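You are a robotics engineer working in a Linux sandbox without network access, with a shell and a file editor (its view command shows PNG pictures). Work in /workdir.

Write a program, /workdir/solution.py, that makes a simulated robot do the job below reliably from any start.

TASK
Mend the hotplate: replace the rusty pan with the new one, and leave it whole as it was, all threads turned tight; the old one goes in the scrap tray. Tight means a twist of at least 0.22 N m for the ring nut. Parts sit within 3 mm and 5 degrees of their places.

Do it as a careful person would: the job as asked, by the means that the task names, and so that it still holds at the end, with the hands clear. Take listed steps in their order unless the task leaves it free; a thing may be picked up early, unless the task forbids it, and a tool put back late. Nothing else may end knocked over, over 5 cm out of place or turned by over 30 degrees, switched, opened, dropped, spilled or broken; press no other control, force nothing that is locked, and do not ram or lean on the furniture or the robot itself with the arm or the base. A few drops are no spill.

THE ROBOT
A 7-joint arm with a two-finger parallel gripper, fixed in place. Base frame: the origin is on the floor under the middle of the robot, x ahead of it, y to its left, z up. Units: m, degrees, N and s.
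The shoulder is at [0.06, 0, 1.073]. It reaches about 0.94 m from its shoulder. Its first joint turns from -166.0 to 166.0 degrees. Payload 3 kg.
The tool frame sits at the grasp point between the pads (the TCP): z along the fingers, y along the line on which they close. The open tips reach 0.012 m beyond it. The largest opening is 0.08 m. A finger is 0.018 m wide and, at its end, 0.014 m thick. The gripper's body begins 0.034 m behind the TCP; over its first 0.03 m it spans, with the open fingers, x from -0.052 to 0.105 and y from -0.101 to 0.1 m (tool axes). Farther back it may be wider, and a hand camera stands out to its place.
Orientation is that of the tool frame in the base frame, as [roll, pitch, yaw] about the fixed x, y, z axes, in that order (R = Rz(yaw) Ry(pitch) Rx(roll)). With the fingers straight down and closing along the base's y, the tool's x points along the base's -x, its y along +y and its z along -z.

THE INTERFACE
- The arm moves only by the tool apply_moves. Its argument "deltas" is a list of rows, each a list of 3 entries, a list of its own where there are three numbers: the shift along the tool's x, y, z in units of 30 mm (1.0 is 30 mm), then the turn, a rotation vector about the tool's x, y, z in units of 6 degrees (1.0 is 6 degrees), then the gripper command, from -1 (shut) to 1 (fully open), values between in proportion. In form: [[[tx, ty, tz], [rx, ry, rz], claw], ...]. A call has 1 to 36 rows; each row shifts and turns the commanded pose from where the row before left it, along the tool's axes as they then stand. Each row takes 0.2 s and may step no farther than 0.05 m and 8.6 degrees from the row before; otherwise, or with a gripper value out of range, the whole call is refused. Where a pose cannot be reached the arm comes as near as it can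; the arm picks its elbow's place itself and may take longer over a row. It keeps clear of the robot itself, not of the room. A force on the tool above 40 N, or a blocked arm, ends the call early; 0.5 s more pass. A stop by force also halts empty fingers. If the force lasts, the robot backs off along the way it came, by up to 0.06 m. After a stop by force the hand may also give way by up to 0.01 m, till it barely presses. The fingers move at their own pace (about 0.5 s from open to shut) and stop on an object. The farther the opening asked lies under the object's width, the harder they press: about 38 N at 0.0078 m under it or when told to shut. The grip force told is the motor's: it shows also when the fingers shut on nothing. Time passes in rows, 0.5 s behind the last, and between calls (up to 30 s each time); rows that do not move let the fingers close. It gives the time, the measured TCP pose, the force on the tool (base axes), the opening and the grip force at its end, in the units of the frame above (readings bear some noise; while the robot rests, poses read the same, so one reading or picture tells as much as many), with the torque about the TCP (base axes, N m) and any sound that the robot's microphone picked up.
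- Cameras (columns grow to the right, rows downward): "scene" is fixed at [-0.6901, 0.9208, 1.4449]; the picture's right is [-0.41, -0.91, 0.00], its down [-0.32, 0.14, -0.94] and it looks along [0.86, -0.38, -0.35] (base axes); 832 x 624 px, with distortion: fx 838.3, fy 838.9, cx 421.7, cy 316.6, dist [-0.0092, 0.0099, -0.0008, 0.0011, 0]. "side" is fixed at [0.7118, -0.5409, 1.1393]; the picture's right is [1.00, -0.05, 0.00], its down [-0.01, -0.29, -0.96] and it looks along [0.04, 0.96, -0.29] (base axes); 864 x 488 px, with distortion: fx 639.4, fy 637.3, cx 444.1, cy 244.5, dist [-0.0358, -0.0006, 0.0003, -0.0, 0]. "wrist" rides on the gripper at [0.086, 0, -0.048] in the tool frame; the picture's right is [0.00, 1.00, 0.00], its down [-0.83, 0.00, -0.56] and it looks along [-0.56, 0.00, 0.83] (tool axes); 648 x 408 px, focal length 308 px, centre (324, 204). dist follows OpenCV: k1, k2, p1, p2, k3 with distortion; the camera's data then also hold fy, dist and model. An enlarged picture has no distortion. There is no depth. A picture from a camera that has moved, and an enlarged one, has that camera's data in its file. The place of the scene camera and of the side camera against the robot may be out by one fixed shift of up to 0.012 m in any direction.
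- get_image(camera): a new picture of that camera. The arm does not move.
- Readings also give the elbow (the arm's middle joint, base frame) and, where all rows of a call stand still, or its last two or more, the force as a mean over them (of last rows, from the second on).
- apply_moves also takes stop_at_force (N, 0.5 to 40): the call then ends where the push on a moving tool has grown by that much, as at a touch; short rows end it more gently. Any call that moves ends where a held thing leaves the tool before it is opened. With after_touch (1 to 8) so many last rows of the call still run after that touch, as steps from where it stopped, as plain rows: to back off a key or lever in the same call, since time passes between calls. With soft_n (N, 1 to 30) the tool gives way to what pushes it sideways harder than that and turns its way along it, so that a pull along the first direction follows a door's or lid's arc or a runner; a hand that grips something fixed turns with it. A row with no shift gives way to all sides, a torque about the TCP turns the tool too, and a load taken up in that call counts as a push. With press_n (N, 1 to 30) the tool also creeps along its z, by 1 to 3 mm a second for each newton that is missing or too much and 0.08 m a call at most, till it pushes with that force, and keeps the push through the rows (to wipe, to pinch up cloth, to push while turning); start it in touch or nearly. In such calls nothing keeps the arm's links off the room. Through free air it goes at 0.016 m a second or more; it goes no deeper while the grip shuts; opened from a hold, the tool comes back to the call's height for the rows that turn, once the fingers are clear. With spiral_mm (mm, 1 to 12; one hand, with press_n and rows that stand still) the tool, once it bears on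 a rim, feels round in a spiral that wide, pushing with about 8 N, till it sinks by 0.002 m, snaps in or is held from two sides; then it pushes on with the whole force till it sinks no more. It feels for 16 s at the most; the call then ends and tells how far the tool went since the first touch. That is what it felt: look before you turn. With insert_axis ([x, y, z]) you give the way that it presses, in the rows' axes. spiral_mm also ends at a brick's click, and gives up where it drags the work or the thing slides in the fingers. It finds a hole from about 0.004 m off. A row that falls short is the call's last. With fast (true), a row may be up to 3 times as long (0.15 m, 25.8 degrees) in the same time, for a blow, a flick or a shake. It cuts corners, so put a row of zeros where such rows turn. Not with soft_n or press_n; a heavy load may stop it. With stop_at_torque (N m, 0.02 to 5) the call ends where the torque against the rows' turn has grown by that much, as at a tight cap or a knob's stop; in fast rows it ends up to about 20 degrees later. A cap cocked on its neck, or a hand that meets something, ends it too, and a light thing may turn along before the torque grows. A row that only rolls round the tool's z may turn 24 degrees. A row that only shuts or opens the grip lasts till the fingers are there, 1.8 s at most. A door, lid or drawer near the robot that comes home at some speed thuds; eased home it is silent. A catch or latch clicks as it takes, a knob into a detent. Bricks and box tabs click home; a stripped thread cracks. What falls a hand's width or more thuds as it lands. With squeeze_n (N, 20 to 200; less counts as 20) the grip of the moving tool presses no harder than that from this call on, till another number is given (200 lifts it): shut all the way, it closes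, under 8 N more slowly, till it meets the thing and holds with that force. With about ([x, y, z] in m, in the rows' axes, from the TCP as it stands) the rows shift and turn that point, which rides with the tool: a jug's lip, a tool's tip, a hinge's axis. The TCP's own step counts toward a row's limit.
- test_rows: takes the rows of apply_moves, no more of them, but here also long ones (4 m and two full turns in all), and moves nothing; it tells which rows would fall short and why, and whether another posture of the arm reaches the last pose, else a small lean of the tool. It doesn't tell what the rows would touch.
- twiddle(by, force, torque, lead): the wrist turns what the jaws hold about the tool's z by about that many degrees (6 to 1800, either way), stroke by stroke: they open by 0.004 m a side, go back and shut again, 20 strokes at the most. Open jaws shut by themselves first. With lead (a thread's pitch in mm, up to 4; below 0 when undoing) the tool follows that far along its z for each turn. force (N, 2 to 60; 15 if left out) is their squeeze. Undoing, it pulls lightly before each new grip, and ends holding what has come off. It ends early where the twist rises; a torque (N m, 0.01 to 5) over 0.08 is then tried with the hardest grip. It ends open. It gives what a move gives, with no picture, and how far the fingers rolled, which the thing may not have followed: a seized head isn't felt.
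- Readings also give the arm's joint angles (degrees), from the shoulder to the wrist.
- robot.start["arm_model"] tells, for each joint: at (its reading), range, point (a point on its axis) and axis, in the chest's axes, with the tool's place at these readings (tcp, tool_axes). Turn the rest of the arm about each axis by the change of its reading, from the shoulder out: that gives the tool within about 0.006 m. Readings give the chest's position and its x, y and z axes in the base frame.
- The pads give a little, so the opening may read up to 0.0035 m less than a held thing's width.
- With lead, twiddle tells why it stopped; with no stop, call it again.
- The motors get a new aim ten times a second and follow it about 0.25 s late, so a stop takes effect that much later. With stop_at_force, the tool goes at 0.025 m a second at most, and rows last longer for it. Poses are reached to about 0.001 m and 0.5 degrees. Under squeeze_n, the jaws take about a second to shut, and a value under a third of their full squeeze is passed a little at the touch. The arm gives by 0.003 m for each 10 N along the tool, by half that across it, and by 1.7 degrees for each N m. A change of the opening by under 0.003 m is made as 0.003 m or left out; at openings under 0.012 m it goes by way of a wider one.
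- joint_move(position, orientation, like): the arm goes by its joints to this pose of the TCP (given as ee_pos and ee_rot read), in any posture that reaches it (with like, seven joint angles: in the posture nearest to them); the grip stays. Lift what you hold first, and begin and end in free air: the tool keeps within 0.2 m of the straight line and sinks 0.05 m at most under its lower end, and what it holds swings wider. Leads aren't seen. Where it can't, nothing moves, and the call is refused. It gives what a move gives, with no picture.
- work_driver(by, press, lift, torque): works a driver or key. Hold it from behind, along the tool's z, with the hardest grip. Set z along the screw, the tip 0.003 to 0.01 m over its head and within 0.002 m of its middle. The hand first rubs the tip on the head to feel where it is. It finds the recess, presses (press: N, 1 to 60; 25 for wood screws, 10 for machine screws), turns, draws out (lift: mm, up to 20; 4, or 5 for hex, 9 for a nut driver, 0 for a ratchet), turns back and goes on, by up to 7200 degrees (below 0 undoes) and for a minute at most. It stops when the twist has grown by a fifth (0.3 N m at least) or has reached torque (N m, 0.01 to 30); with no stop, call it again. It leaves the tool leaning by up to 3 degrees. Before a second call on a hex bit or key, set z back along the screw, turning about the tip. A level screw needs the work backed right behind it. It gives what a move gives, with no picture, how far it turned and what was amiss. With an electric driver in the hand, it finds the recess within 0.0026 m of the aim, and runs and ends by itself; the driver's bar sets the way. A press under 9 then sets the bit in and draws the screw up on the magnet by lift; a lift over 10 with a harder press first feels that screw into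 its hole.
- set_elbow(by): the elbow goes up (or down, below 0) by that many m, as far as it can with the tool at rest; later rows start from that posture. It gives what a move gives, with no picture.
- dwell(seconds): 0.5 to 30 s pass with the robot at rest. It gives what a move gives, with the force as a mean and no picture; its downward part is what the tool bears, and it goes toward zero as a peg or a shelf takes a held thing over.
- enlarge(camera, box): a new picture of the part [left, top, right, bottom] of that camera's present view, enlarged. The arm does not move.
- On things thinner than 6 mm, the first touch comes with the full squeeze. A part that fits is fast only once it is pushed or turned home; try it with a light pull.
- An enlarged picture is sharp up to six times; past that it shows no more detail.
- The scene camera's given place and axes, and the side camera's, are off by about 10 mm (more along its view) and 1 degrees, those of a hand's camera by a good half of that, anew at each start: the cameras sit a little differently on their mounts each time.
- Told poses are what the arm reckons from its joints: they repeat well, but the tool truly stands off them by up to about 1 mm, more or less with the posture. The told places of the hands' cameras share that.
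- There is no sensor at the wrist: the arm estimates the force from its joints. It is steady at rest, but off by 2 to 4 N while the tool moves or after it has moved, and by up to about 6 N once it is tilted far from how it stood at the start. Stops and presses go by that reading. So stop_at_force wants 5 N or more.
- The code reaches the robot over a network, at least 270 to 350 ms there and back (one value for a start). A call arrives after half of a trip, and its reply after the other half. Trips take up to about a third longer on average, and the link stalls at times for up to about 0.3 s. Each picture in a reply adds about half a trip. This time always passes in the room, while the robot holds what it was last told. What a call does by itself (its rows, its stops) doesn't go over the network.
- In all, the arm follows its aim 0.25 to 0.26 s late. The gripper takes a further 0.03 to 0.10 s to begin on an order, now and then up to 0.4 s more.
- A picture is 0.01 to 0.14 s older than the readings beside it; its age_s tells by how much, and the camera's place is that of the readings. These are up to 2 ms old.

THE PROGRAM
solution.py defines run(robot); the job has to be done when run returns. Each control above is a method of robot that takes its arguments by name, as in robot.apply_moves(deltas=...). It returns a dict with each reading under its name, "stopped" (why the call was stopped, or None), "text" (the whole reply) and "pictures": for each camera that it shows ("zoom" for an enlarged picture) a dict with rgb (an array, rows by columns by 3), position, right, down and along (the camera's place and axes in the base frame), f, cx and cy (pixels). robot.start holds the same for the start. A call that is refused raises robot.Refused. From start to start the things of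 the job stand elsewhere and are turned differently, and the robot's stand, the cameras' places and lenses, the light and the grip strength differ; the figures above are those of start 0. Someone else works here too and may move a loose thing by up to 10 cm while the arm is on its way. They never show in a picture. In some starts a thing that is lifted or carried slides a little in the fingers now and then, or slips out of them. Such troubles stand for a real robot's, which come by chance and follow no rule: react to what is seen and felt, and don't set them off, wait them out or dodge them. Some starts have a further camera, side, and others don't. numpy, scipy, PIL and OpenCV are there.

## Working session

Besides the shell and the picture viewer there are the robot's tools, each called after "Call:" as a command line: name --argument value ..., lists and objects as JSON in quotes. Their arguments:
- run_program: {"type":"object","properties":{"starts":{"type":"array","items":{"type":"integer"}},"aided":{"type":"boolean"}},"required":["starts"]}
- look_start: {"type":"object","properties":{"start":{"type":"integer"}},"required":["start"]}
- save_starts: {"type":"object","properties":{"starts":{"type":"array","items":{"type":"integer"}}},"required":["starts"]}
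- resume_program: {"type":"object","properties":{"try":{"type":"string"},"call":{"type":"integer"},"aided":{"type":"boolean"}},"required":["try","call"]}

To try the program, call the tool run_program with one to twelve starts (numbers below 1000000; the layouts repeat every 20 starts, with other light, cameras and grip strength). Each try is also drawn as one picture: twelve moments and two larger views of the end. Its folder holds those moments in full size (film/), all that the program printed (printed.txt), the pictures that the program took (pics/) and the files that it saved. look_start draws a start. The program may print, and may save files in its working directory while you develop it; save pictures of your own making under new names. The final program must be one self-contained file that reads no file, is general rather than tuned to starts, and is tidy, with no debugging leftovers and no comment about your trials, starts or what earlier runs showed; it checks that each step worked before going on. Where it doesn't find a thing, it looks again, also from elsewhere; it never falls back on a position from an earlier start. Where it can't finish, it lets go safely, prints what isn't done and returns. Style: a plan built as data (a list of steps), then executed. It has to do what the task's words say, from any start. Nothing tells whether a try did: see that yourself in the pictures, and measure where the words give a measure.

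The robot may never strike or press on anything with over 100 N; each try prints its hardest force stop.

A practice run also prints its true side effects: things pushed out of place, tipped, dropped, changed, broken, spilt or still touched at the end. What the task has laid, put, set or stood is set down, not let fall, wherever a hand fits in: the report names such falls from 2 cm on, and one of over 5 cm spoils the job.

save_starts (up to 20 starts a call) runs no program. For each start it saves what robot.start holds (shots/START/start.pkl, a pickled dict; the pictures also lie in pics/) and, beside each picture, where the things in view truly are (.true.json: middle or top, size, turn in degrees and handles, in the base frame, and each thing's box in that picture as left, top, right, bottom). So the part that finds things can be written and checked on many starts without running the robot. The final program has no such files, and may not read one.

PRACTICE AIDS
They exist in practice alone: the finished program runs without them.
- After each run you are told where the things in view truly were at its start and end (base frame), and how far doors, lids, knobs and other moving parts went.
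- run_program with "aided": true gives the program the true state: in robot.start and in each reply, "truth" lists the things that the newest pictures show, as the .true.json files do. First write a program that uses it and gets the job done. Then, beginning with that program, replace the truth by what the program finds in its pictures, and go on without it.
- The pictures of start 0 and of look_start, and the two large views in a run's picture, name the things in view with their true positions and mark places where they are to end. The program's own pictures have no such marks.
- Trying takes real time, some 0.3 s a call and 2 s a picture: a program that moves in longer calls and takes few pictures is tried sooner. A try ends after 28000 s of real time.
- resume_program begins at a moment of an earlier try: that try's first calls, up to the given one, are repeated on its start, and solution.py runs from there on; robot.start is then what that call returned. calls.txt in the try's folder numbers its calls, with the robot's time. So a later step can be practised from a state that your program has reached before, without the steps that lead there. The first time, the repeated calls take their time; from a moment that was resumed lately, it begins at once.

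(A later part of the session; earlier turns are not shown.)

```bash
cd /workdir; cat src/a_* src/b_*
```

```text
"""Mends the hotplate: strips the burner, scraps the rusty pan, fits the new one, builds it all up again.

Everything is found with the hand camera, by fitting the outlines of the things' shapes to its pictures.
Poses are 4 x 4 matrices in the base frame. A thing's own frame sits under its middle, with z up.
The hand's frame is the tool frame turned over: z runs up the fingers, and the camera stands at -x.
"""
import collections
import contextlib
import copy
import functools
import itertools

import cv2
import numpy as np
from numpy.linalg import inv, norm
from scipy.spatial.transform import Rotation

MM = 0.001
UP = np.array([0.0, 0.0, 1.0])


# ------------------------------------------------------------------------------------------ frames

def frame(position=(0, 0, 0), turn=(0, 0, 0)):
    """A pose from a position and a rotation vector in degrees."""
    pose = np.eye(4)
    pose[:3, :3] = Rotation.from_rotvec(np.radians(turn)).as_matrix()
    pose[:3, 3] = position
    return pose


def upright(position=(0, 0, 0), yaw=0.0):
    return frame(position, (0, 0, yaw))


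def overturned(height):
    """A half turn about a level axis at this height."""
    return frame(2 * height * UP, (180, 0, 0))


def raised(pose, height):
    return frame(height * UP) @ pose


def at_height(pose, height):
    return raised(pose, height - pose[2, 3])


def transform(pose, points):
    return points @ pose[:3, :3].T + pose[:3, 3]


def place_of(pose):
    return pose[:3, 3]


def yaw_of(pose):
    return np.degrees(np.arctan2(pose[1, 0] - pose[0, 1], pose[0, 0] + pose[1, 1]))


def turn_of(pose):
    return np.degrees(Rotation.from_matrix(pose[:3, :3]).as_rotvec())


def lean_of(pose):
    """The turn that is left of a pose once its yaw is taken out."""
    return turn_of(upright(yaw=-yaw_of(pose)) @ pose)


def tilt_of(pose):
    return np.degrees(np.arccos(np.clip(pose[2, 2], -1, 1)))


def turned(pose, turn, about):
    """The pose, turned by a rotation vector in degrees about a point."""
    return frame(about, turn) @ frame(-np.asarray(about)) @ pose


def apart(first, second):
    """The distance between two points, seen from above."""
    return norm((first - second)[..., :2], axis=-1)


def near(first, second, distance, angle):
    """Whether two poses lie within this distance and angle of each other."""
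    return norm(place_of(first) - place_of(second)) < distance and norm(turn_of(inv(first) @ second)) < angle


def heading(yaw):
    return np.array([np.cos(np.radians(yaw)), np.sin(np.radians(yaw)), 0.0])


def bearing(vector):
    return np.degrees(np.arctan2(vector[1], vector[0]))


def wrapped(angle, period=360.0):
    return (angle + period / 2) % period - period / 2


def unit(vectors):
    return vectors / np.maximum(norm(vectors, axis=-1, keepdims=True), 1e-12)


def lattice(*axes):
    """All combinations of the values on the axes, one to a row."""
    return np.stack(np.meshgrid(*axes, indexing="ij"), axis=-1).reshape(-1, len(axes))


def around(half, step):
    """Values a step apart from -half to half."""
    count = int(round(half / step))
    return step * np.arange(-count, count + 1)


def nearby(sideways, step, upward=0):
    """Shifts a step apart, as far as given to each side and up and down; all three in mm."""
    return MM * lattice(around(sideways, step), around(sideways, step), around(upward, step))


# ------------------------------------------------------------------------------------------ shapes

class Sweep:
    """A profile of (radius, height) in mm, from the underside outward and up, swept round z.

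    A hollow profile is a closed loop; another one is shut at both ends. stretch draws the circles out
    to rounded rectangles. creases are the numbers of the profile's points that show as lines.
    """

    def __init__(self, profile, creases=(), hollow=False, stretch=(0, 0), at=(0, 0, 0), yaw=0, sides=32):
        angle = (np.arange(sides) + 0.5) * 2 * np.pi / sides
        spokes = np.stack([np.cos(angle), np.sin(angle), 0 * angle], axis=1) / np.cos(np.pi / sides / 1.2)
        rings = [np.sign(spokes) * (*stretch, 0) + radius * spokes + height * UP for radius, height in profile]
        ends = (rings[-1], rings[0]) if hollow else (rings[0] * UP, rings[-1] * UP)
        self.rings = transform(upright(yaw=yaw), MM * (np.array([ends[0], *rings, ends[1]]) + at))
        self.creases = np.isin(np.arange(len(profile)), creases)


class Shape:
    """The triangles of some sweeps, points along their edges, and spots on the first sweep's surface.

    The points lie spacing mm apart. lines, in mm, stand in for the edges where only these are well defined.
    """

    def __init__(self, sweeps, spacing=2.5, lines=()):
        triangles, edges = [], []
        for sweep in sweeps:
            ring, beside = sweep.rings, np.roll(sweep.rings, -1, axis=1)
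            normal = unit(np.cross(beside[:-1] - ring[1:], beside[1:] - ring[:-1]))
            triangles += [np.stack(corners, axis=2).reshape(-1, 3, 3)
                          for corners in ((ring[:-1], beside[:-1], beside[1:]), (ring[:-1], beside[1:], ring[1:]))]
            crease = np.broadcast_to(sweep.creases[:, None, None], ring[1:-1].shape)
            edges += [np.stack(edge, axis=2).reshape(-1, 5, 3) for edge in (
                (ring[1:-1], beside[1:-1], normal[:-1], normal[1:], crease),
                (ring[2:], ring[1:-1], np.roll(normal[1:], 1, axis=1), normal[1:], 0 * normal[1:]))]
        if lines:
            edges = [[(MM * np.array(start), MM * np.array(end), UP, UP, np.ones(3)) for start, end in lines]]
        self.triangles = np.concatenate(triangles)
        start, end, first, second, crease = np.concatenate(edges).transpose(1, 0, 2)
        convex = np.sum(np.cross(second, first) * unit(end - start), axis=1) > 0.01
        counts = np.ceil(norm(end - start, axis=1) / spacing / MM).astype(int) * (convex | (crease[:, 0] > 0))
        edge = np.repeat(np.arange(len(counts)), counts)
        share = np.concatenate([(np.arange(count) + 0.5) / count for count in counts if count])
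        self.points = start[edge] + share[:, None] * (end - start)[edge]
        self.tangents = unit(end - start)[edge]
        self.normals = np.stack([first[edge], second[edge]])
        self.crease = crease[edge, 0] > 0
        skin = np.concatenate(triangles[:2])
        a, b, c = skin.transpose(1, 0, 2)
        areas, chance = np.cross(b - a, c - a), np.random.default_rng(0)
        faces = chance.choice(len(areas), 300, p=norm(areas, axis=1) / norm(areas, axis=1).sum())
        self.spots = np.einsum("nk,nkj->nj", chance.dirichlet((2, 2, 2), len(faces)), skin[faces])
        self.spot_normals = unit(areas[faces])

    def contour(self, eye):
        """Which edge points lie on the silhouette or on a crease that faces the eye."""
        first, second = np.sum(self.normals * (eye - self.points), axis=2) > 0
        return (first != second) | (self.crease & first)

    def face(self, eye):
        """Which spots of the surface face the eye squarely."""
        return np.sum(self.spot_normals * unit(eye - self.spots), axis=1) > 0.45


QUARTERS = (0, 90, 180, 270)
PAN_SHAPE = Shape([Sweep([(11.8, 0), (49.9, 0), (63, 18), (59.3, 18), (48.4, 3), (11.8, 3)], (2, 3, 4, 5), True, sides=48)])
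NUT_SHAPE = Shape([Sweep([(11.4, 0), (18.4, 0), (19.1, 1), (19.1, 15), (18.4, 16.3), (11.4, 16.3)], (1, 4, 5), True)], 1.5)
CROWN_SHAPE = Shape([Sweep([(11.6, 1.6), (13, 0), (19.7, 0), (27, 5.2), (27, 20), (19.9, 20), (18.7, 12), (11.6, 12)],
                           (0, 3, 4, 5, 7), True)], 2)
CAP_SHAPE = Shape([Sweep([(16.2, 0), (18, 1.8), (18, 6.8), (28, 6.8), (28, 14.7), (10, 16)], (1, 3, 4))], 2)
GRATE_SHAPE = Shape(
    [Sweep([(83.8, 22.7), (91.5, 22.7), (91.5, 27.9), (83.8, 27.9)], (), True, sides=48)]
    + [Sweep([(2.5, -0.5), (4.9, 3), (4.9, 55)], at=(88, 0, 0), yaw=yaw, sides=12) for yaw in QUARTERS]
    + [Sweep([(0, 54.2), (0, 67.4)], stretch=(36.1, 3.65), at=(56.9, 0, 0), yaw=yaw, sides=4) for yaw in QUARTERS])
BODY_SHAPE = Shape(
    [Sweep([(6.5, 4), (6.5, 59.4), (2.9, 63)], stretch=(98.45, 93.45), sides=12),
     Sweep([(11, 63), (11, 89.8), (9.6, 93.2), (6.8, 93.2)], (2, 3))]
    + [Sweep([(7.75, 63), (10.5, 63), (10.5, 71), (7.75, 71)], (2, 3), True, at=(88, 0, 0), yaw=yaw + 45, sides=16)
       for yaw in QUARTERS])
TRAY_SHAPE = Shape([Sweep([(9.2, 3), (10, 24), (6.9, 24), (6.9, 4)], stretch=(69.9, 64.9), sides=16)])
BOARD_SHAPE = Shape([Sweep([(0, 0), (0, 11.5)], (1,), stretch=(360, 165), sides=4)], 5)


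def fingers_shape(gap):
    """The two fingers, whose dark pads show sharp seams against their white backs."""
    half = gap / MM / 2
    return Shape(
        [Sweep([(0, -9), (0, 8)], stretch=(8.8, 4.7), at=(0, side * (half + 4.7), 0), sides=4) for side in (-1, 1)]
        + [Sweep([(0, -9), (0, 8), (9, 34)], stretch=(8.8, 2.5), at=(0, side * (half + 11.9), 0), sides=4) for side in (-1, 1)], 0.5,
        [((-8.8, side * (half + y), -7), (-8.8, side * (half + y), 5)) for side in (-1, 1) for y in (9.4, 14.35)]
        + [((-9.5, side * (half + 2), -9), (-9.5, side * (half + 13), -9)) for side in (-1, 1)])


def finger_backs(gap):
    """Points on the fingers' white backs, on the side toward the camera."""
    return MM * np.array([(-8.8, side * (gap / MM / 2 + y + max(z - 8, 0) / 3), z)
                          for side in (-1, 1) for y in (11, 12, 13) for z in range(-4, 21, 2)])


# ------------------------------------------------------------------------------------------ things

# A colour is made of shades; a shade is a range each for log(red / green), log(blue / green) and the brightness.
DARK = (((-0.25, 0.2), (-0.25, 0.3), (0, 90)),)
DARK_ON_WOOD = (*DARK, ((-0.25, 0.36), (-0.5, 0.3), (0, 65)))
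STEEL = (((-0.2, 0.1), (-0.13, 0.22), (70, 400)),)
DULL_STEEL = (*STEEL, ((-0.2, 0.26), (-0.28, 0.22), (40, 120)))
CREAM = (((-0.08, 0.11), (-0.28, 0.02), (70, 400)),)
RUST = (((0.37, 0.9), (-0.6, 0.0), (15, 200)),)
BRASS = (((-0.1, 1.2), (-3.0, -0.62), (25, 400)), ((-0.15, 0.08), (-3.0, -0.1), (170, 400)))
BLUE = (((-1.2, -0.15), (0.2, 1.2), (25, 400)),)
WOOD = (((0.03, 0.36), (-0.62, -0.13), (110, 400)),)
FINGER_WHITE = np.array([194, 198, 204])


class Thing:
    """Something on the bench; its pose is None till it is found.

    Its bulk is a block of this size with rounded corners, in mm. A hollow one has only a wall and a floor,
    and may flare toward its rim. period is the turn after which it looks the same; round things have none.
    tilts are the ways of lying that can be told apart.
    """

    waist, tilts = None, (0,)

    def __init__(self, name, size, corner=0.0, shape=None, colour=None, period=None, wall=None, flare=0.0):
        self.name, self.shape, self.colour, self.period, self.pose = name, shape, colour, period, None
        self.half, self.height, self.corner = MM * np.array(size[:2]) / 2, MM * size[2], MM * corner
        self.wall, self.flare = wall and MM * wall, flare

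    @property
    def middle(self):
        return transform(self.pose, self.height / 2 * UP)

    @property
    def top(self):
        return self.middle[2] + self.height / 2 * abs(self.pose[2, 2]) + self.half[0] * norm(self.pose[2, :2])

    @property
    def floor(self):
        """The height at which another thing rests on or in this one."""
        return self.pose[2, 3] + self.wall if self.wall else self.top

    def lowest(self, pose):
        """The height of the thing's lowest point, were it at this pose."""
        return transform(pose, self.shape.points)[:, 2].min()

    def turned_like(self, pose, other):
        """Of the poses in which the thing looks as it does in this one, the one most like the other."""
        yaw = yaw_of(inv(pose) @ other)
        return pose @ upright(yaw=yaw - wrapped(yaw, self.period) if self.period else yaw)

    def beyond(self, local):
        excess = abs(local[..., :2]) - self.half + self.corner
        return norm(np.maximum(excess, 0), axis=-1) + np.minimum(excess.max(axis=-1), 0) - self.corner

    def outside(self, points):
        """How far the points lie outside the block, seen from above."""
        return self.beyond(transform(inv(upright(self.middle, yaw_of(self.pose))), points))

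    def clearance(self, points, upward):
        """How far the points keep from the thing; heights are known better, so they count upward times as much."""
        local = transform(inv(self.pose), points)
        under_rim = self.height - local[..., 2]
        sideways = self.beyond(local) + self.flare * np.clip(under_rim, 0, self.height)
        if self.wall:
            sideways = np.maximum(sideways, np.minimum(-sideways - self.wall, upward * (local[..., 2] - self.wall)))
        return np.maximum(sideways, upward * np.maximum(-under_rim, -local[..., 2]))


class Part(Thing):
    """A thing that the hand moves.

    seat is its height in mm over the hotplate's foot, and entry the length of its way down into that seat.
    grips are poses of the hand in its frame, each with a bonus. width is the opening in mm that holds it,
    and opening the one that takes it in. A part with a waist has much the same outline when it is turned over at that height.
    """

    def __init__(self, name, diameter, height, shape, colour, seat, entry, grips, width, opening, waist=None, reversible=False, **build):
        super().__init__(name, (diameter, diameter, height), diameter / 2, shape, colour, **build)
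        self.seat, self.entry, self.grips, self.width, self.opening = MM * seat, MM * entry, grips, MM * width, MM * opening
        self.wide, self.waist = diameter > 2 * opening, waist and MM * waist
        self.tilts = (0, 15, 30, 45, 60, 90) if reversible else (0, 15, 30, 45, 60, 90, 180)


WALL_SLANT, TURNING_LEAN = 36.0, 48
WALL_PINCH = frame((0, 0, -7.5 * MM))
LEAN_WORTH = 0.6 * MM


def round_grips(band, rise):
    """Grips across a round part's band at this height, the TCP standing rise mm back from it.

    The hand leans about the line between its pads, or takes a shallow hold, only where it has to.
    """
    return [(upright(band * MM * UP, yaw) @ frame(turn=(0, lean, 0)) @ frame((rise + more) * MM * UP),
             -2 * LEAN_WORTH * abs(lean) - 2 * MM * more)
            for lean in around(108, 12) for more in (0, 4 * np.cos(np.radians(2 * lean))) for yaw in range(0, 360, 15)]


def overturned_grips(height):
    """Grips across a round part of this height that lies upside down; the farther the hand leans, the farther it can turn it."""
    return [(overturned(height * MM / 2) @ upright(16.5 * MM * UP, yaw) @ frame(turn=(0, lean, 0)), LEAN_WORTH * (abs(lean) / 2 - 360))
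            for lean in (-30, -12, 0, 12, 24, TURNING_LEAN) for yaw in range(0, 360, 15)]


def wall_grips():
    """Pinches of a pan's slanting wall, the hand leaning outward; the nearer to the slant the better."""
    return [(upright(yaw=yaw) @ frame(MM * np.array([58.6, 0, 14.5]), (0, lean, 0)) @ upright(yaw=side) @ inv(WALL_PINCH),
             LEAN_WORTH * lean) for lean in (31, 22, 14, 6) for yaw in range(0, 360, 15) for side in (90, -90)]


def arm_grips():
    """Grips of the grate by one of its four arms, near the middle."""
    return [(upright(yaw=yaw) @ frame(MM * np.array([-36, 0, 62.5]), (0, lean, 0)) @ upright(yaw=side),
             -2 * LEAN_WORTH * abs(lean) - 15 * MM * (side != 0))
            for lean in around(24, 12) for yaw in QUARTERS for side in (0, 180)]


def given(hold, angle):
    """The hold of a part after it has swung by this angle in the fingers, toward lying square to them."""
    return turned(hold, min(angle, tilt_of(hold)) * unit(np.cross(hold[:3, 2], UP)), place_of(WALL_PINCH))
```

```bash
cd /workdir; cat src/c_* src/d_*
```

```text
# ------------------------------------------------------------------------------------------ vision

FIXED = (0, 0, 0, 0, 0, 0)
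VIEW_SPREAD = (0.4, 0.4, 0.4, 0.06, 0.06, 0.06)
EDGE_NOISE, CLEAR_EDGE, CHANCE_EDGE, DIRECTIONS, GLARE = 1.5, 0.6, 0.5, 12, 238


class View:
    """A picture of the hand camera, with the hand's pose and the poses in it of the fingers and of what they hold.

    The gains, one for each of red, green and blue, make up for the light and for the camera's colour cast.
    """

    def __init__(self, picture, hand, gap, holds=(), gains=1.0):
        self.image = cv2.GaussianBlur(np.float32(picture["rgb"] * gains), (0, 0), 0.6)
        self.glare = cv2.erode(np.uint8(picture["rgb"].min(axis=2) >= GLARE), None)
        self.focal, self.centre = picture["f"], np.array([picture["cx"], picture["cy"]])
        self.size = np.array(self.image.shape[1::-1])
        self.hand, self.colour_maps = hand, {}
        self.fingers = Thing("fingers", (0, 0, 0), shape=fingers_shape(gap))
        self.carried = {self.fingers: np.eye(4), **dict(holds)}

    def project(self, points):
        return self.focal * points[..., :2] / np.maximum(points[..., 2:], 0.01) + self.centre

    def shows(self, points):
        pixels = self.project(points)
        return np.all((pixels > 4) & (pixels < self.size - 5), axis=-1) & (points[..., 2] > 0.01)

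    def across(self, points, tangents):
        """The unit normals, in the picture, of edges through these points."""
        along = unit(self.project(points + 1e-5 * tangents) - self.project(points))
        return along[..., ::-1] * (-1, 1)

    def cells(self, points):
        """The rows and columns at which the points show."""
        pixels = np.clip(self.project(points) + 0.5, 0, self.size - 1).astype(int)
        return pixels[..., 1], pixels[..., 0]

    def colour_map(self, colour):
        """How well each pixel fits the colour, from 0 to 1."""
        if colour not in self.colour_maps:
            red, green, blue = np.log(self.image + 10).transpose(2, 0, 1)
            measures = (red - green, blue - green, self.image.max(axis=2))
            inside = [[np.minimum(measure - low, high - measure) / soft
                       for measure, (low, high), soft in zip(measures, shade, (0.08, 0.08, 25))] for shade in colour]
            self.colour_maps[colour] = np.clip(0.5 + np.min(inside, axis=1).max(axis=0), 0, 1)
        return self.colour_maps[colour]

    def edge_maps(self):
        """For each direction, how clearly an edge runs across it at or beside each pixel, from 0 to 1."""
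        down, right = np.gradient(np.sqrt(self.image + 10), axis=(0, 1))
        whole = np.sum(down ** 2 + right ** 2, axis=2)
        maps = []
        for angle in np.arange(DIRECTIONS) * np.pi / DIRECTIONS:
            part = np.sum((np.cos(angle) * right + np.sin(angle) * down) ** 2, axis=2)
            clear = np.float32(np.minimum(np.sqrt(part) / CLEAR_EDGE, 1) * (part / (whole + 1e-6)) ** 4)
            maps.append(np.pad(cv2.GaussianBlur(cv2.dilate(clear, None), (0, 0), 0.8)[1:-1, 1:-1], 1))
        return np.array(maps)

    def edges_at(self, points, normals):
        """How clearly edges with these normals run through the points."""
        directions = np.round(np.arctan2(normals[:, 1], normals[:, 0]) / np.pi * DIRECTIONS).astype(int) % DIRECTIONS
        return self.edge_maps[(directions, *self.cells(points))]

    def edges(self, pixels, normals, reach):
        """For each pixel, the offset along its normal to the likeliest edge within reach, and that edge's strength."""
        steps = around(reach + 1.5, 0.5)
        line = pixels[:, None] + steps[:, None] * normals[:, None]
        lines = [np.float32(line + side * normals[:, None, ::-1] * (-1, 1)) for side in (-1.5, 0, 1.5)]
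        profile = np.mean([cv2.remap(self.image, at, None, cv2.INTER_LINEAR, borderMode=cv2.BORDER_REPLICATE) for at in lines], axis=0)
        profile = np.sqrt(profile + 10)
        slope = norm(profile[:, 2:] - profile[:, :-2], axis=2)
        before, here, after = slope[:, :-2], slope[:, 1:-1], slope[:, 2:]
        peaks = here * (here >= before) * (here > after)
        best = np.argmax(np.sqrt(peaks) * np.exp(-(steps[2:-2] / reach) ** 2), axis=1)
        before, here, after, strength = (part[np.arange(len(best)), best] for part in (before, here, after, peaks))
        fine = 0.25 * (after - before) / np.maximum(2 * here - before - after, 1e-6)
        return steps[2:-2][best] + np.clip(fine, -0.25, 0.25), strength


class Screen:
    """The faces that some things turn to the camera; scene gives their poses in its frame."""

    def __init__(self, scene):
        corners = [transform(pose, thing.shape.triangles) for thing, pose in scene.items()]
        a, b, c = np.float32(np.concatenate([np.empty((0, 3, 3)), *corners])).transpose(1, 0, 2)
        normal = unit(np.cross(b - a, c - a))
        offset = np.sum(normal * a, axis=1)
        self.normals, self.offsets = normal[offset < 0], offset[offset < 0, None]
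        self.sides = [np.cross(start, end)[offset < 0] for start, end in ((a, b), (b, c), (c, a))]

    def hides(self, points):
        rays = np.float32(points).T
        covered = self.normals @ rays < self.offsets - 0.4 * MM
        for side in self.sides:
            covered &= side @ rays <= 0
        return covered.any(axis=0)


def thinned(numbers, most):
    return numbers[np.linspace(0, len(numbers) - 1, min(most, len(numbers))).astype(int)]


def twist(points, pull):
    """How errors that grow along pull at these points grow with a small shift and turn of their frame."""
    return np.column_stack([pull, np.cross(points, pull)])


class Eye:
    """Finds things in views, and knows where the camera sits on the hand."""

    def __init__(self, mount, things):
        self.mount, self.things = mount, things

    def camera(self, view):
        return view.hand @ self.mount

    def scene(self, view, without=None):
        """The poses of the fingers and of all found things in the camera's frame."""
        poses = {thing: inv(self.mount) @ hold for thing, hold in view.carried.items()}
        poses.update({thing: inv(self.camera(view)) @ thing.pose for thing in self.things if thing.pose is not None})
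        return {thing: pose for thing, pose in poses.items() if thing is not without}

    def outline(self, view, thing, pose, screen, most):
        """The points of the thing's outline that a view shows, their normals there, and their share of the whole."""
        shape = thing.shape
        numbers = thinned(np.flatnonzero(shape.contour(place_of(inv(pose)))), most)
        numbers = numbers[~Screen({thing: pose}).hides(transform(pose, shape.points[numbers]))]
        points = transform(pose, shape.points[numbers])
        seen = view.shows(points) & ~screen.hides(points)
        return points[seen], view.across(points, shape.tangents[numbers] @ pose[:3, :3].T)[seen], seen.sum() / max(len(seen), 1)

    def shown(self, view, thing):
        """The share of the thing's outline that the view ought to show."""
        return self.outline(view, thing, inv(self.camera(view)) @ thing.pose, Screen(self.scene(view, thing)), 100)[2]

    def legible(self, view, thing, pose):
        """How much of its usual score can be asked of the thing at this pose, seeing that glare blots out edges."""
        points = self.outline(view, thing, inv(self.camera(view)) @ pose, Screen(self.scene(view, thing)), 100)[0]
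        return 1 - 0.7 * view.glare[view.cells(points)].sum() / max(len(points), 1)

    def search(self, views, thing, poses, shifts=np.zeros((1, 3))):
        """Tries the thing at these poses, each moved by all the shifts; gives for each its best score and pose, the best first.

        A score, from 0 to 1, says how well edges lie under the thing's outline and its colour within.
        """
        screens = [Screen(self.scene(view, thing)) for view in views]
        found = []
        for pose in poses:
            scores, shares = np.zeros(len(shifts)), 0.0
            for view, screen in zip(views, screens):
                camera = self.camera(view)
                at, moved = inv(camera) @ pose, (shifts @ camera[:3, :3])[:, None]
                spots = transform(at, thing.shape.spots[thing.shape.face(place_of(inv(at)))][:40])
                spots = spots[view.shows(spots)]
                spots = spots[~screen.hides(spots)]
                colour = view.colour_map(thing.colour)[view.cells(spots + moved)].sum(axis=1) / max(len(spots), 1)
                likely = colour > 0.2
                if likely.any():
                    points, normals, share = self.outline(view, thing, at, screen, 120)
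                    edges = view.edges_at(points + moved[likely], normals).sum(axis=1) / max(len(points), 1)
                    scores[likely] += share * edges * np.minimum(colour[likely] / 0.55, 1)
                    shares += share
                else:
                    shares += len(spots) > 0
            found.append((scores.max() / max(shares, 0.4), frame(shifts[np.argmax(scores)]) @ pose))
        return sorted(found, key=lambda one: -one[0])

    def score(self, views, thing):
        return self.search(views, thing, [thing.pose])[0][0]

    def evidence(self, views, thing, pose):
        """How much outline the views bear out for the thing at this pose, less what they belie."""
        outlines = [self.outline(view, thing, inv(self.camera(view)) @ pose, Screen(self.scene(view, thing)), 1000) for view in views]
        return sum(np.sum(view.edges_at(points, normals) - CHANCE_EDGE) for view, (points, normals, _) in zip(views, outlines))

    def way_up(self, views, thing, pose):
        """The pose, or its turned-over twin if the edges within the thing's outline speak for that."""
        if thing.waist is None:
            return pose
        same, twin = (self.best_fit(views, thing, [one], (3, 3, 5, 1, 1, 0))[1] for one in (pose, pose @ overturned(thing.waist)))
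        return twin if self.evidence(views, thing, twin) > self.evidence(views, thing, same) else pose

    def best_fit(self, views, thing, poses, spread, pivot=None):
        """Fits the thing from each of the poses, boldly and warily, and gives the best score and pose."""
        last, fitted = thing.pose, []
        for thing.pose, reaches in itertools.product(poses, ((9, 6, 4, 2.5, 1.5), (3, 2, 1.5))):
            self.fit(views, {thing: spread}, reaches, pivot=pivot)
            fitted.append((self.score(views, thing), thing.pose))
        thing.pose = last
        return max(fitted, key=lambda one: one[0])

    def narrow(self, views, thing, poses, shifts, turns, step):
        """Searches from these poses, then round the best finds with ever finer turns; gives the few best poses."""
        found = self.search(views, thing, poses, shifts)
        for turn in turns:
            poses = [turned(pose, turn * axis, transform(pose, thing.height / 2 * UP))
                     for _, pose in found[:10] for axis in (0 * UP, *np.eye(3), *-np.eye(3))]
            found = self.search(views, thing, poses, nearby(3 * step, step, 2 * step))
        return [pose for _, pose in found[:4]]

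    def pinpoint(self, views, thing, poses, shifts):
        """The best score and pose, however aslant, that a search from these poses leads to."""
        return self.best_fit(views, thing, self.narrow(views, thing, poses, shifts, (8, 4), 1.5), (3, 3, 3, 4, 4, 4))

    def fit(self, views, spreads, reaches, mount_spread=FIXED, pivot=None, by_fingers=False):
        """Moves the things in spreads, and the mount, till their outlines, and the fingers' if asked, lie on the edges in the views.

        A spread says how far a pose may be off, as three shifts in mm and three turns in degrees: about
        the thing's own axes, or about those of the pivot. Edges are sought within each of the reaches in turn.
        """
        things = list(spreads)
        scales = np.array([*spreads.values(), mount_spread] + [VIEW_SPREAD if len(views) > 1 else FIXED] * len(views), float)
        scales = scales * np.repeat([MM, np.radians(1)], 3)
        pivots = [thing.pose if pivot is None else pivot for thing in things]
        offsets = [inv(about) @ thing.pose for about, thing in zip(pivots, things)]
        mount, hands, unknown = self.mount, [view.hand for view in views], np.zeros(scales.size)
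        for reach in reaches:
            matches = [(number, slot, *match) for number, view in enumerate(views)
                       for slot, thing in enumerate(things + [view.fingers] * by_fingers)
                       for match in self.matches(view, thing, reach)]
            for _ in range(3):
                matrix, vector = np.eye(scales.size), unknown.copy()
                for number, slot, local, pixels, normals, strengths in matches:
                    view, on_bench = views[number], slot < len(things)
                    pose = inv(self.camera(view)) @ things[slot].pose if on_bench else inv(self.mount)
                    points = transform(pose, local)
                    errors = np.sum((view.project(points) - pixels) * normals, axis=1)
                    pull = np.column_stack([normals, -np.sum(normals * points[:, :2], axis=1) / points[:, 2]]) * view.focal / points[:, 2:]
                    slopes = np.zeros((len(local), *scales.shape))
                    slopes[:, len(things)] = -twist(points, pull)
                    if on_bench:
                        slopes[:, slot] = twist(transform(offsets[slot], local), pull @ (pose @ inv(offsets[slot]))[:3, :3])
                        slopes[:, len(things) + 1 + number] = -twist(transform(self.mount, points), pull @ self.mount[:3, :3].T)
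                    slopes = (slopes * scales).reshape(len(local), -1)
                    weights = (np.minimum(strengths / CLEAR_EDGE, 1) / (1 + (errors / (0.4 * reach)) ** 2) / EDGE_NOISE) ** 2
                    matrix += slopes.T @ (slopes * weights[:, None])
                    vector += slopes.T @ (errors * weights)
                unknown -= np.linalg.solve(matrix, vector)
                steps = [frame(step[:3], np.degrees(step[3:])) for step in unknown.reshape(-1, 6) * scales]
                for thing, about, step, offset in zip(things, pivots, steps, offsets):
                    thing.pose = about @ step @ offset
                self.mount = mount @ steps[len(things)]
                for view, hand, step in zip(views, hands, steps[len(things) + 1:]):
                    view.hand = hand @ step
        for view, hand in zip(views, hands):
            view.hand = hand

    def matches(self, view, thing, reach):
        """Points of the thing's outline, in its own frame, with the edges found near them; nothing if it is out of sight."""
        scene = self.scene(view)
        pose = scene.pop(thing)
        points, normals, _ = self.outline(view, thing, pose, Screen(scene), 400)
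        if len(points) > 8:
            offsets, strengths = view.edges(view.project(points), normals, reach)
            yield transform(inv(pose), points), view.project(points) + offsets[:, None] * normals, normals, strengths


# ------------------------------------------------------------------------------------------ arm

FLIP = np.diag([-1.0, 1.0, -1.0, 1.0])
FULL_OPENING = 0.08
WRIST_HEIGHT, WRIST_OFFSET, ARM_LENGTH, ELBOW_PLAY = 0.207, 0.088, 0.7175, 0.08
ROLL_MIDDLE, ROLL_PLAY, MOST_LEAN, MOST_INWARD_LEAN = 45.0, 145.0, 58.0, 42.0
PLAIN_POSTURE = np.array([0, -15, 0, 105, 0, 90, 0])
TOUCH_N, BUMP_N = 6, 12


class Trouble(Exception):
    """A step went wrong; it may be tried again."""


class Arm:
    """Moves the hand along straight lines. hand is the measured pose, and aim the commanded one."""

    def __init__(self, robot):
        self.robot, self.model, self.chest = robot, robot.start["arm_model"], np.array(robot.start["chest position"])
        self.shoulder = self.chest + self.model["point"][1]
        self.note(robot.start)
        self.aim, self.claw, self.stopped = self.hand, 1.0, None

    def note(self, reading):
        tool = frame(reading["ee_pos"])
        tool[:3, :3] = Rotation.from_euler("xyz", reading["ee_rot"], degrees=True).as_matrix()
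        self.hand, self.gap, self.joints, self.elbow = tool @ FLIP, reading["finger_gap"], reading["joint angles"], reading["elbow"]
        return reading

    def bearing(self, pose):
        return bearing(place_of(pose) - self.shoulder)

    def roll(self, pose):
        """The hand's yaw against the arm's bearing, counted the way that the last joint can give it."""
        return wrapped(yaw_of(pose) - self.bearing(pose) - ROLL_MIDDLE) + ROLL_MIDDLE

    def slack(self, pose):
        """How much farther the arm could stretch with the hand at this pose."""
        wrist = transform(inv(pose), self.shoulder) - WRIST_HEIGHT * UP
        return ARM_LENGTH - np.hypot(norm(wrist[:2]) - WRIST_OFFSET, wrist[2])

    def reaches(self, pose):
        inward = np.degrees(np.arctan2(-pose[:3, 2] @ heading(self.bearing(pose)), pose[2, 2]))
        return (tilt_of(pose) < MOST_LEAN and inward < MOST_INWARD_LEAN
                and abs(self.roll(pose) - ROLL_MIDDLE) < ROLL_PLAY and self.slack(pose) > 0)

    def drawn_in(self, pose, slack=0.0):
        """The pose, drawn toward the shoulder as far as is needed to reach it."""
        while self.slack(pose) < slack:
            pose = frame(-MM * heading(self.bearing(pose))) @ pose
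        return pose

    def path(self, start, goal, stride, eased=False):
        """Poses along the straight way to the goal, turning the way round that the last joint allows."""
        turn = wrapped(yaw_of(goal) - yaw_of(start))
        if abs(turn) > 20:
            by_joints = self.joints[0] + self.joints[2] - self.joints[6]
            turn += 360 * round((self.bearing(goal) + self.roll(goal) - by_joints - turn) / 360)
        begin = np.array([*place_of(start), yaw_of(start), *lean_of(start)])
        change = np.array([*place_of(goal), yaw_of(start) + turn, *lean_of(goal)]) - begin
        shares = np.linspace(0, 1, int(max(norm(change[:3]) / stride, (abs(turn) + norm(change[4:])) / 5)) + 2)
        if eased:
            shares = (1 - np.cos(np.pi * shares)) / 2
        return [upright(at[:3], at[3]) @ frame(turn=at[4:]) for at in begin + shares[:, None] * change]

    def pass_through(self, way, guard=None):
        """Goes from the first of these poses through the others, or till the tool meets a force of guard; tells if nothing stopped it."""
        steps = [inv(before @ FLIP) @ after @ FLIP for before, after in zip(way, way[1:])]
        rows = [[list(place_of(step) / 0.03), list(turn_of(step) / 6), self.claw] for step in steps]
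        limits = {"stop_at_force": guard} if guard else {}
        for first in range(0, len(rows), 36):
            self.stopped = self.note(self.robot.apply_moves(deltas=rows[first:first + 36], **limits))["stopped"]
            if self.stopped:
                break
        self.aim = self.hand if self.stopped else way[-1]
        return not self.stopped

    def move(self, goal, stride=0.03, guard=None, free=True):
        """Goes straight to the goal. A free hand starts from where it is measured to be, which makes up for its lag; a bound one from its aim."""
        return self.pass_through(self.path(self.hand if free else self.aim, goal, stride, guard is None), guard)

    def go(self, goal, stride=0.03):
        """A move through free air."""
        for _ in range(3):
            if not self.move(goal, stride) or norm(place_of(self.hand) - place_of(goal)) < 6 * MM:
                break
        self.check_arrival(goal, 6 * MM)

    def check_arrival(self, goal, distance):
        if self.stopped and "blocked" not in self.stopped:
            raise Trouble("the arm was stopped on its way")
        if not near(self.hand, goal, distance, 15):
            self.straighten()
            raise Trouble("the arm did not get where it was sent")

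    def tool_at(self, joints):
        """The tool's pose at these joint angles."""
        model = self.model
        tool = frame(model["tcp"], Rotation.from_matrix(model["tool_axes"]).inv().as_rotvec(degrees=True))
        for change, axis, point in reversed(list(zip(np.subtract(joints, model["at"]), model["axis"], model["point"]))):
            tool = turned(tool, change * np.array(axis), point)
        return frame(self.chest) @ tool

    def straighten(self):
        """Frees joints that are at their ends: raises the arm, then brings it into a plain posture, both by small steps of the joints."""
        high = np.array(self.joints)
        high[[1, 3]] = PLAIN_POSTURE[[1, 3]]
        for posture in (high, PLAIN_POSTURE + self.bearing(self.hand) * np.eye(7)[0]):
            for joints in np.linspace(self.joints, posture, 7)[1:]:
                tool = self.tool_at(joints)
                angles = Rotation.from_matrix(tool[:3, :3]).as_euler("xyz", degrees=True)
                with contextlib.suppress(self.robot.Refused):
                    self.note(self.robot.joint_move(position=list(place_of(tool)), orientation=list(angles), like=list(joints)))
        self.aim = self.hand

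    def raise_elbow(self):
        """The elbow wanders aside with the moves; it is brought back up before it can bar the way."""
        aside = heading(self.bearing(self.hand @ frame(WRIST_HEIGHT * UP)) + 90)
        if abs((self.elbow - self.shoulder) @ aside) > ELBOW_PLAY:
            self.note(self.robot.set_elbow(by=0.2))

    def open_to(self, gap):
        self.claw = float(np.clip(2 * gap / FULL_OPENING - 1, -1, 1))
        self.note(self.robot.apply_moves(deltas=[[[0, 0, 0], [0, 0, 0], self.claw]]))

    def rest(self):
        self.note(self.robot.dwell(seconds=0.5))

    def twiddle(self, **how):
        reading = self.note(self.robot.twiddle(**how))
        self.aim = self.hand
        return reading
```

```bash
cd /workdir; cat src/e_*
```

```text
# ------------------------------------------------------------------------------------------ room to work in

HAND_POINTS = MM * np.concatenate([
    lattice((-32, 0, 32), around(101, 14.4), (35, 64)),
    *(lattice([x], (-25, 0, 25), [z]) for x, z in ((52, 44), (52, 70), (-55, 60), (-73, 50), (-90, 44), (-105, 58))),
    *([radius * heading(yaw) + z * UP for yaw in range(0, 360, 45)] for radius, z in ((55, 100), (55, 150), (75, 200)))])
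AMPLE, LEAST, ASTRIDE = 22 * MM, 3 * MM, 15 * MM
ON_ITS_RIM, ON_ITS_HEAD, FAR_OVER = (72, 78, 84, 87, 90, 93, 96), (156, 168, 180), 120
THREAD_PITCH, THREAD_HEIGHT = 1.5 * MM, 4.5 * MM


def finger_points(opening):
    return MM * np.array([(x, side * (opening / MM / 2 + y), z) for x in (-9, 0, 9) for side in (-1, 1)
                          for y, z in ((0, -10), (7, -10), (14, -8), (16, 8), (22, 20), (28, 34))])


def swept(poses, points):
    """The points of a frame at each of its poses."""
    poses = np.array(poses)
    return points @ poses[:, :3, :3].transpose(0, 2, 1) + poses[:, None, :3, 3]


def standing(feet):
    """The pose of a thing on these feet, which lie evenly round it from its x axis on."""
    pose = frame(feet.mean(axis=0))
    ahead, aside = unit(feet[[0, len(feet) // 4]] - place_of(pose))
    normal = unit(np.cross(ahead, aside))
    pose[:3, :3] = np.column_stack([ahead, np.cross(normal, ahead), normal])
    return pose


class Place:
    """Where a part is to be put.

    It rides with its mate, if it has one, and the part may first touch it at the height entry. The part may come down
    aslant by one of the gives, and then settles. Of the turns that look alike, a degree from this one costs worth.
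    """

    def __init__(self, part, pose, mate=None, entry=0.0, gives=(0,), worth=0.0):
        self.part, self.mate, self.entry, self.gives = part, mate, entry, gives
        self.offset = inv(mate.pose) @ pose if mate else pose
        self.turns = [(yaw, -worth * abs(yaw)) for yaw in range(-180, 180, part.period or 15)]

    def pose(self, yaw=0.0):
        return (self.mate.pose @ self.offset if self.mate else self.offset) @ upright(yaw=yaw)

    def release(self, hold, give):
        """The hand's pose in the place's frame as it lets go, and by how much the part touches sooner.

        A wide part swings flat in the fingers as it is lowered. A small one is let go where it touches.
        """
        hand = inv(given(hold, give))
        droop = max(self.part.lowest(np.eye(4)) - self.part.lowest(hand @ hold), 0)
        return (hand, droop) if self.part.wide else (raised(hand, droop), 0.0)


class Bench:
    """The things of the job, and the choice of grips and free spots among them. bumps are poses that the hand could not get to."""

    def __init__(self, arm):
        self.arm = arm
        self.table = Thing("table", (0, 0, 30))
        self.board = Thing("board", (720, 330, 12), 0, BOARD_SHAPE, WOOD, period=180)
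        self.backdrop = Thing("whatever stands behind the board", (2000, 400, 300))
        self.tray = Thing("scrap tray", (160, 150, 24), 10, TRAY_SHAPE, BLUE, period=180, wall=4)
        self.body = Thing("hotplate", (210, 200, 63), 6, BODY_SHAPE, CREAM, period=180)
        self.fixtures = {Thing("knob", (50, 80, 55)): frame((55 * MM, -100 * MM, 0)),
                         Thing("stud", (22, 22, 93), 11): frame(),
                         **{Thing("socket", (21, 21, 71), 10.5): frame(88 * MM * heading(yaw + 45)) for yaw in QUARTERS}}
        self.grate = Part("pot grate", 186, 68, GRATE_SHAPE, DARK_ON_WOOD, 63, 8, arm_grips(), 8, 30, period=90)
        self.cap = Part("burner cap", 56, 16, CAP_SHAPE, DARK, 95, 7, round_grips(11, 7) + overturned_grips(16), 54.5, 70, 10.7)
        self.crown = Part("flame crown", 54, 20, CROWN_SHAPE, DULL_STEEL, 82, 11, round_grips(12, 3) + overturned_grips(20), 52, 67, 12.5)
        self.nut = Part("ring nut", 38, 16, NUT_SHAPE, BRASS, 66, 27, round_grips(8, 6.5), 36.3, 48, reversible=True)
        self.old_pan, self.new_pan = self.pans = [
            Part(name, 126, 18, PAN_SHAPE, colour, 63, 30, wall_grips(), 3, 12, wall=3.6, flare=0.72)
            for name, colour in (("rusty pan", RUST), ("new pan", STEEL))]
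        self.stack = [self.new_pan, self.nut, self.crown, self.cap, self.grate]
        self.parts = [self.grate, self.cap, self.crown, self.nut, *self.pans]
        self.things = [self.board, self.tray, self.body, *self.parts]
        self.bumps = []

    # ---- where things are and belong

    def seat(self, part):
        return self.body.pose @ upright(part.seat * UP, 45)

    def seated(self, part, lift=0.0):
        """Whether the part lies in its seat on the hotplate, or up to lift over it."""
        if part.pose is None:
            return False
        off = inv(self.seat(part)) @ part.pose
        return (norm(off[:2, 3]) < 3 * MM and -2.5 * MM < off[2, 3] < lift + 2.5 * MM and tilt_of(off) < 4
                and (not part.period or abs(wrapped(yaw_of(off), part.period)) < 4))

    def on_stud(self, part):
        return apart(part.middle, self.body.middle) < 6 * MM and part.top < self.body.top + 28 * MM

    def riders(self, thing):
        """The parts that lie on the hotplate, or in the tray."""
        if thing in self.parts or thing.pose is None:
            return []
        return [part for part in self.parts if part.pose is not None and thing.outside(part.middle) < 0]

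    def parked(self, part):
        """Whether the part lies clear of the hotplate, the tray and the other parts."""
        return part.pose is not None and all(
            thing.outside(part.middle) > part.half[0] - 4 * MM for thing in self.things[1:] if thing is not part and thing.pose is not None)

    def scrapped(self, part):
        return part in self.riders(self.tray) and part.top < self.tray.top + 4 * MM

    def seat_place(self, part):
        lift = THREAD_HEIGHT * (part is self.nut)
        seat = raised(self.seat(part), lift)
        if part is self.cap:
            seat[:2, 3] = self.crown.pose[:2, 3]
        return Place(part, seat, self.body, part.entry - lift, (0, 12, 20, 28) if part in self.pans else (0,),
                     0.1 * MM * (part in (self.grate, self.cap, self.crown)))

    def scrap_place(self, part):
        return Place(part, raised(self.tray.pose, self.tray.wall), self.tray, self.tray.height - self.tray.wall, (0, 12, 20, 28))

    def levels(self, thing, point, slack):
        """The heights at which the thing may be resting, within slack of this point."""
        heights, is_part = [], thing in self.parts
        if is_part and apart(point, self.body.middle) < slack + 10 * MM:
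            heights += [self.seat(thing)[2, 3] + lift for lift in {0, THREAD_HEIGHT * (thing is self.nut)}]
        for under in (*self.pans, self.tray, self.body, self.board, self.table)[0 if is_part else -2:]:
            if under is not thing and under.pose is not None and under.outside(point) < slack:
                heights.append(under.floor)
                if under.outside(point) < -slack:
                    break
        return heights

    def crowded_out(self, thing, pose):
        """Whether the thing cannot be at this pose, since something solid of its size or more is there."""
        points = transform(pose, thing.height * np.outer((0.25, 0.5, 0.75), UP))
        return any(np.sum(other.clearance(points, 1) < -MM) > 1
                   for other in self.obstacles(thing) if other is not self.grate and other.half[0] > 0.8 * thing.half[0])

    # ---- room for the hand

    def obstacles(self, without=None):
        for fixture, offset in self.fixtures.items():
            fixture.pose = self.body.pose @ offset
        return [thing for thing in (self.table, *self.things, *self.fixtures) if thing is not without and thing.pose is not None]

    def passing_heights(self, hands, points):
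        """For each of these poses, the least height for the hand at which these points of it pass over everything."""
        points = swept([at_height(hand, 0) for hand in hands], points)
        rises = [np.where(thing.outside(points) < 15 * MM, thing.top - points[..., 2], -np.inf) for thing in self.obstacles()]
        return 12 * MM + np.max(rises, axis=(0, 2))

    def merits(self, part, hands):
        """How good each pose is for the open hand: roomy, well in reach, and with the camera toward the robot."""
        merits = np.full(len(hands), -np.inf)
        reached = [number for number, hand in enumerate(hands) if self.arm.reaches(hand)]
        if reached:
            hands = [hands[number] for number in reached]
            body, fingers = swept(hands, HAND_POINTS), swept(hands, finger_points(part.opening))
            room = np.min([np.minimum(thing.clearance(body, 2).min(axis=1), thing.clearance(fingers, 10).min(axis=1))
                           for thing in (*self.obstacles(part), self.backdrop)], axis=0)
            ease = [0.1 * min(self.arm.slack(hand), 0.04) - 0.02 * MM * abs(self.arm.roll(hand)) for hand in hands]
            merits[reached] = np.where(room > -LEAST, np.minimum(room, AMPLE) + 10 * np.minimum(room - LEAST, 0) + ease, -np.inf)
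        return merits

    def best_landing(self, hold, place):
        """The merit, the hand's pose and the droop of the best way to put a part in this hold in its place."""
        releases = {give: place.release(hold, give) for give in place.gives if give < tilt_of(hold) + 12}
        choices = [(bonus - LEAN_WORTH * min(give, FAR_OVER), place.pose(yaw) @ hand, droop)
                   for yaw, bonus in place.turns for give, (hand, droop) in releases.items()]
        bonuses, hands, droops = zip(*choices)
        merits = self.merits(place.part, hands) + bonuses
        return merits.max(), hands[np.argmax(merits)], droops[np.argmax(merits)]

    def best_grip(self, part, pose, place=None):
        """The best grip of the part at this pose that can also put it in the place; None if there is none."""
        hands = [pose @ grip for grip, _ in part.grips]
        merits = self.merits(part, hands) + [bonus for _, bonus in part.grips]
        for number, bump in itertools.product(np.flatnonzero(np.isfinite(merits)), self.bumps):
            merits[number] -= AMPLE * near(hands[number], bump, 3 * MM, 20)
        best, best_merit = None, -np.inf
        for number in np.argsort(-merits)[:80]:
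            if merits[number] + AMPLE + 4 * MM <= best_merit:
                break
            grip = part.grips[number][0]
            merit = merits[number] + (self.best_landing(self.hold_of(part, grip), place)[0] if place else AMPLE + 4 * MM)
            if merit > best_merit:
                best, best_merit = grip, merit
        return best

    def nearest_grip(self, part, hand):
        """Of the grips of the part as it lies, the one most like this pose of the hand."""
        return max((grip for grip, _ in part.grips), key=lambda grip: np.trace((inv(hand) @ part.pose @ grip)[:3, :3])
                   - 10 * norm(place_of(hand) - place_of(part.pose @ grip)))

    def hold_of(self, part, grip):
        """The part's pose in the hand once it is lifted; a pan swings till its wall lies flat between the pads."""
        return given(inv(grip), tilt_of(grip) - WALL_SLANT) if part in self.pans else inv(grip)

    def reserved(self, part):
        """Points that the hand will take up when it changes the pans."""
        poses = [pose for pose in (self.scrap_place(self.old_pan).pose(), self.new_pan.pose) if pose is not None]
        grips = [self.best_grip(pan, pose) if pan is not part else None for pan, pose in zip(self.pans, poses)]
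        return [point for pose, grip in zip(poses, grips) if grip is not None for point in transform(pose @ grip, HAND_POINTS)]

    def feet(self, part, spots, yaw):
        """Where the part's feet, or points of its rim, come down when it stands over each of the spots."""
        feet = spots[..., None, :] + [part.half[0] * heading(yaw + turn) for turn in range(0, 360, part.period or 45)]
        feet[..., 2] = np.where(self.board.outside(feet) < 0, self.board.top, self.table.top)
        return feet

    def footing(self, part, feet):
        """How far the feet keep from the edges, and what it costs to stand on them; only the grate can stand astride an edge."""
        share = np.mean(feet[..., 2] > self.table.top, axis=-1)
        cost = np.select([share % 1 == 0, (share == 0.5) & (part is self.grate)], [0, ASTRIDE], np.inf)
        return np.minimum(abs(self.board.outside(feet)), -self.table.outside(feet)).min(axis=-1) - 4 * MM, cost

    def free_place(self, part):
        """A spot for the part, with room round it and away from the table's edge.

        A small part may come down there aslant and topple upright. One that is upside down is stood on its
        rim, or else put down as it is, where the hand has room to lean over it.
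        """
        table, board = self.table, self.board
        spots = transform(table.pose, lattice(around(table.half[0], 5 * MM), around(table.half[1], 5 * MM), [0]))
        spots = spots[apart(spots, self.arm.shoulder) < 0.85]
        spots[:, 2] = np.where(board.outside(spots) < 0, board.top, table.top)
        rooms = [thing.outside(spots) - part.half[0] for thing in (*self.obstacles(part), self.backdrop) if thing not in (table, board)]
        rooms += [np.maximum(apart(spots, point) - part.half[0], 2 * (point[2] - spots[:, 2] - part.height)) for point in self.reserved(part)]
        costs = (0.01 * apart(spots, self.body.middle) + 0.05 * np.maximum(apart(spots, self.arm.shoulder) - 0.7, 0)
                 + 0.15 * np.maximum(table.outside(spots) + part.half[0] + 60 * MM, 0))
        choices = []
        for yaw in yaw_of(table.pose) + 45 + (around(45, 15) if part.period else np.zeros(1)):
            footing, cost = self.footing(part, self.feet(part, spots, yaw))
            room, cost = np.minimum(np.min([*rooms, footing], axis=0), AMPLE), cost + costs
            choices += [(room[number] - cost[number], cost[number], number, yaw) for number in np.flatnonzero(room > LEAST)]
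        grips = [grip for grip, bonus in part.grips if bonus >= 0]
        if part.pose is not None and tilt_of(part.pose) > FAR_OVER:
            grips = [upright(20 * MM * UP, yaw) @ frame(turn=(0, TURNING_LEAN, 0)) for yaw in range(0, 360, 15)]
        best, best_merit = None, -np.inf
        for merit, cost, number, yaw in sorted(choices, reverse=True)[:3000]:
            if merit <= best_merit:
                break
            pose = standing(self.feet(part, spots[number], yaw))
            merit = min(merit, self.merits(part, [pose @ grip for grip in grips]).max() - cost)
            if merit > best_merit:
                best, best_merit = pose, merit
        if best is None:
            raise Trouble(f"there is no free spot for the {part.name}")
        gives = [*range(0, 25 if part is self.grate else 61, 12), *(ON_ITS_RIM + ON_ITS_HEAD) * bool(part.waist)]
        return Place(part, best, gives=gives)
```

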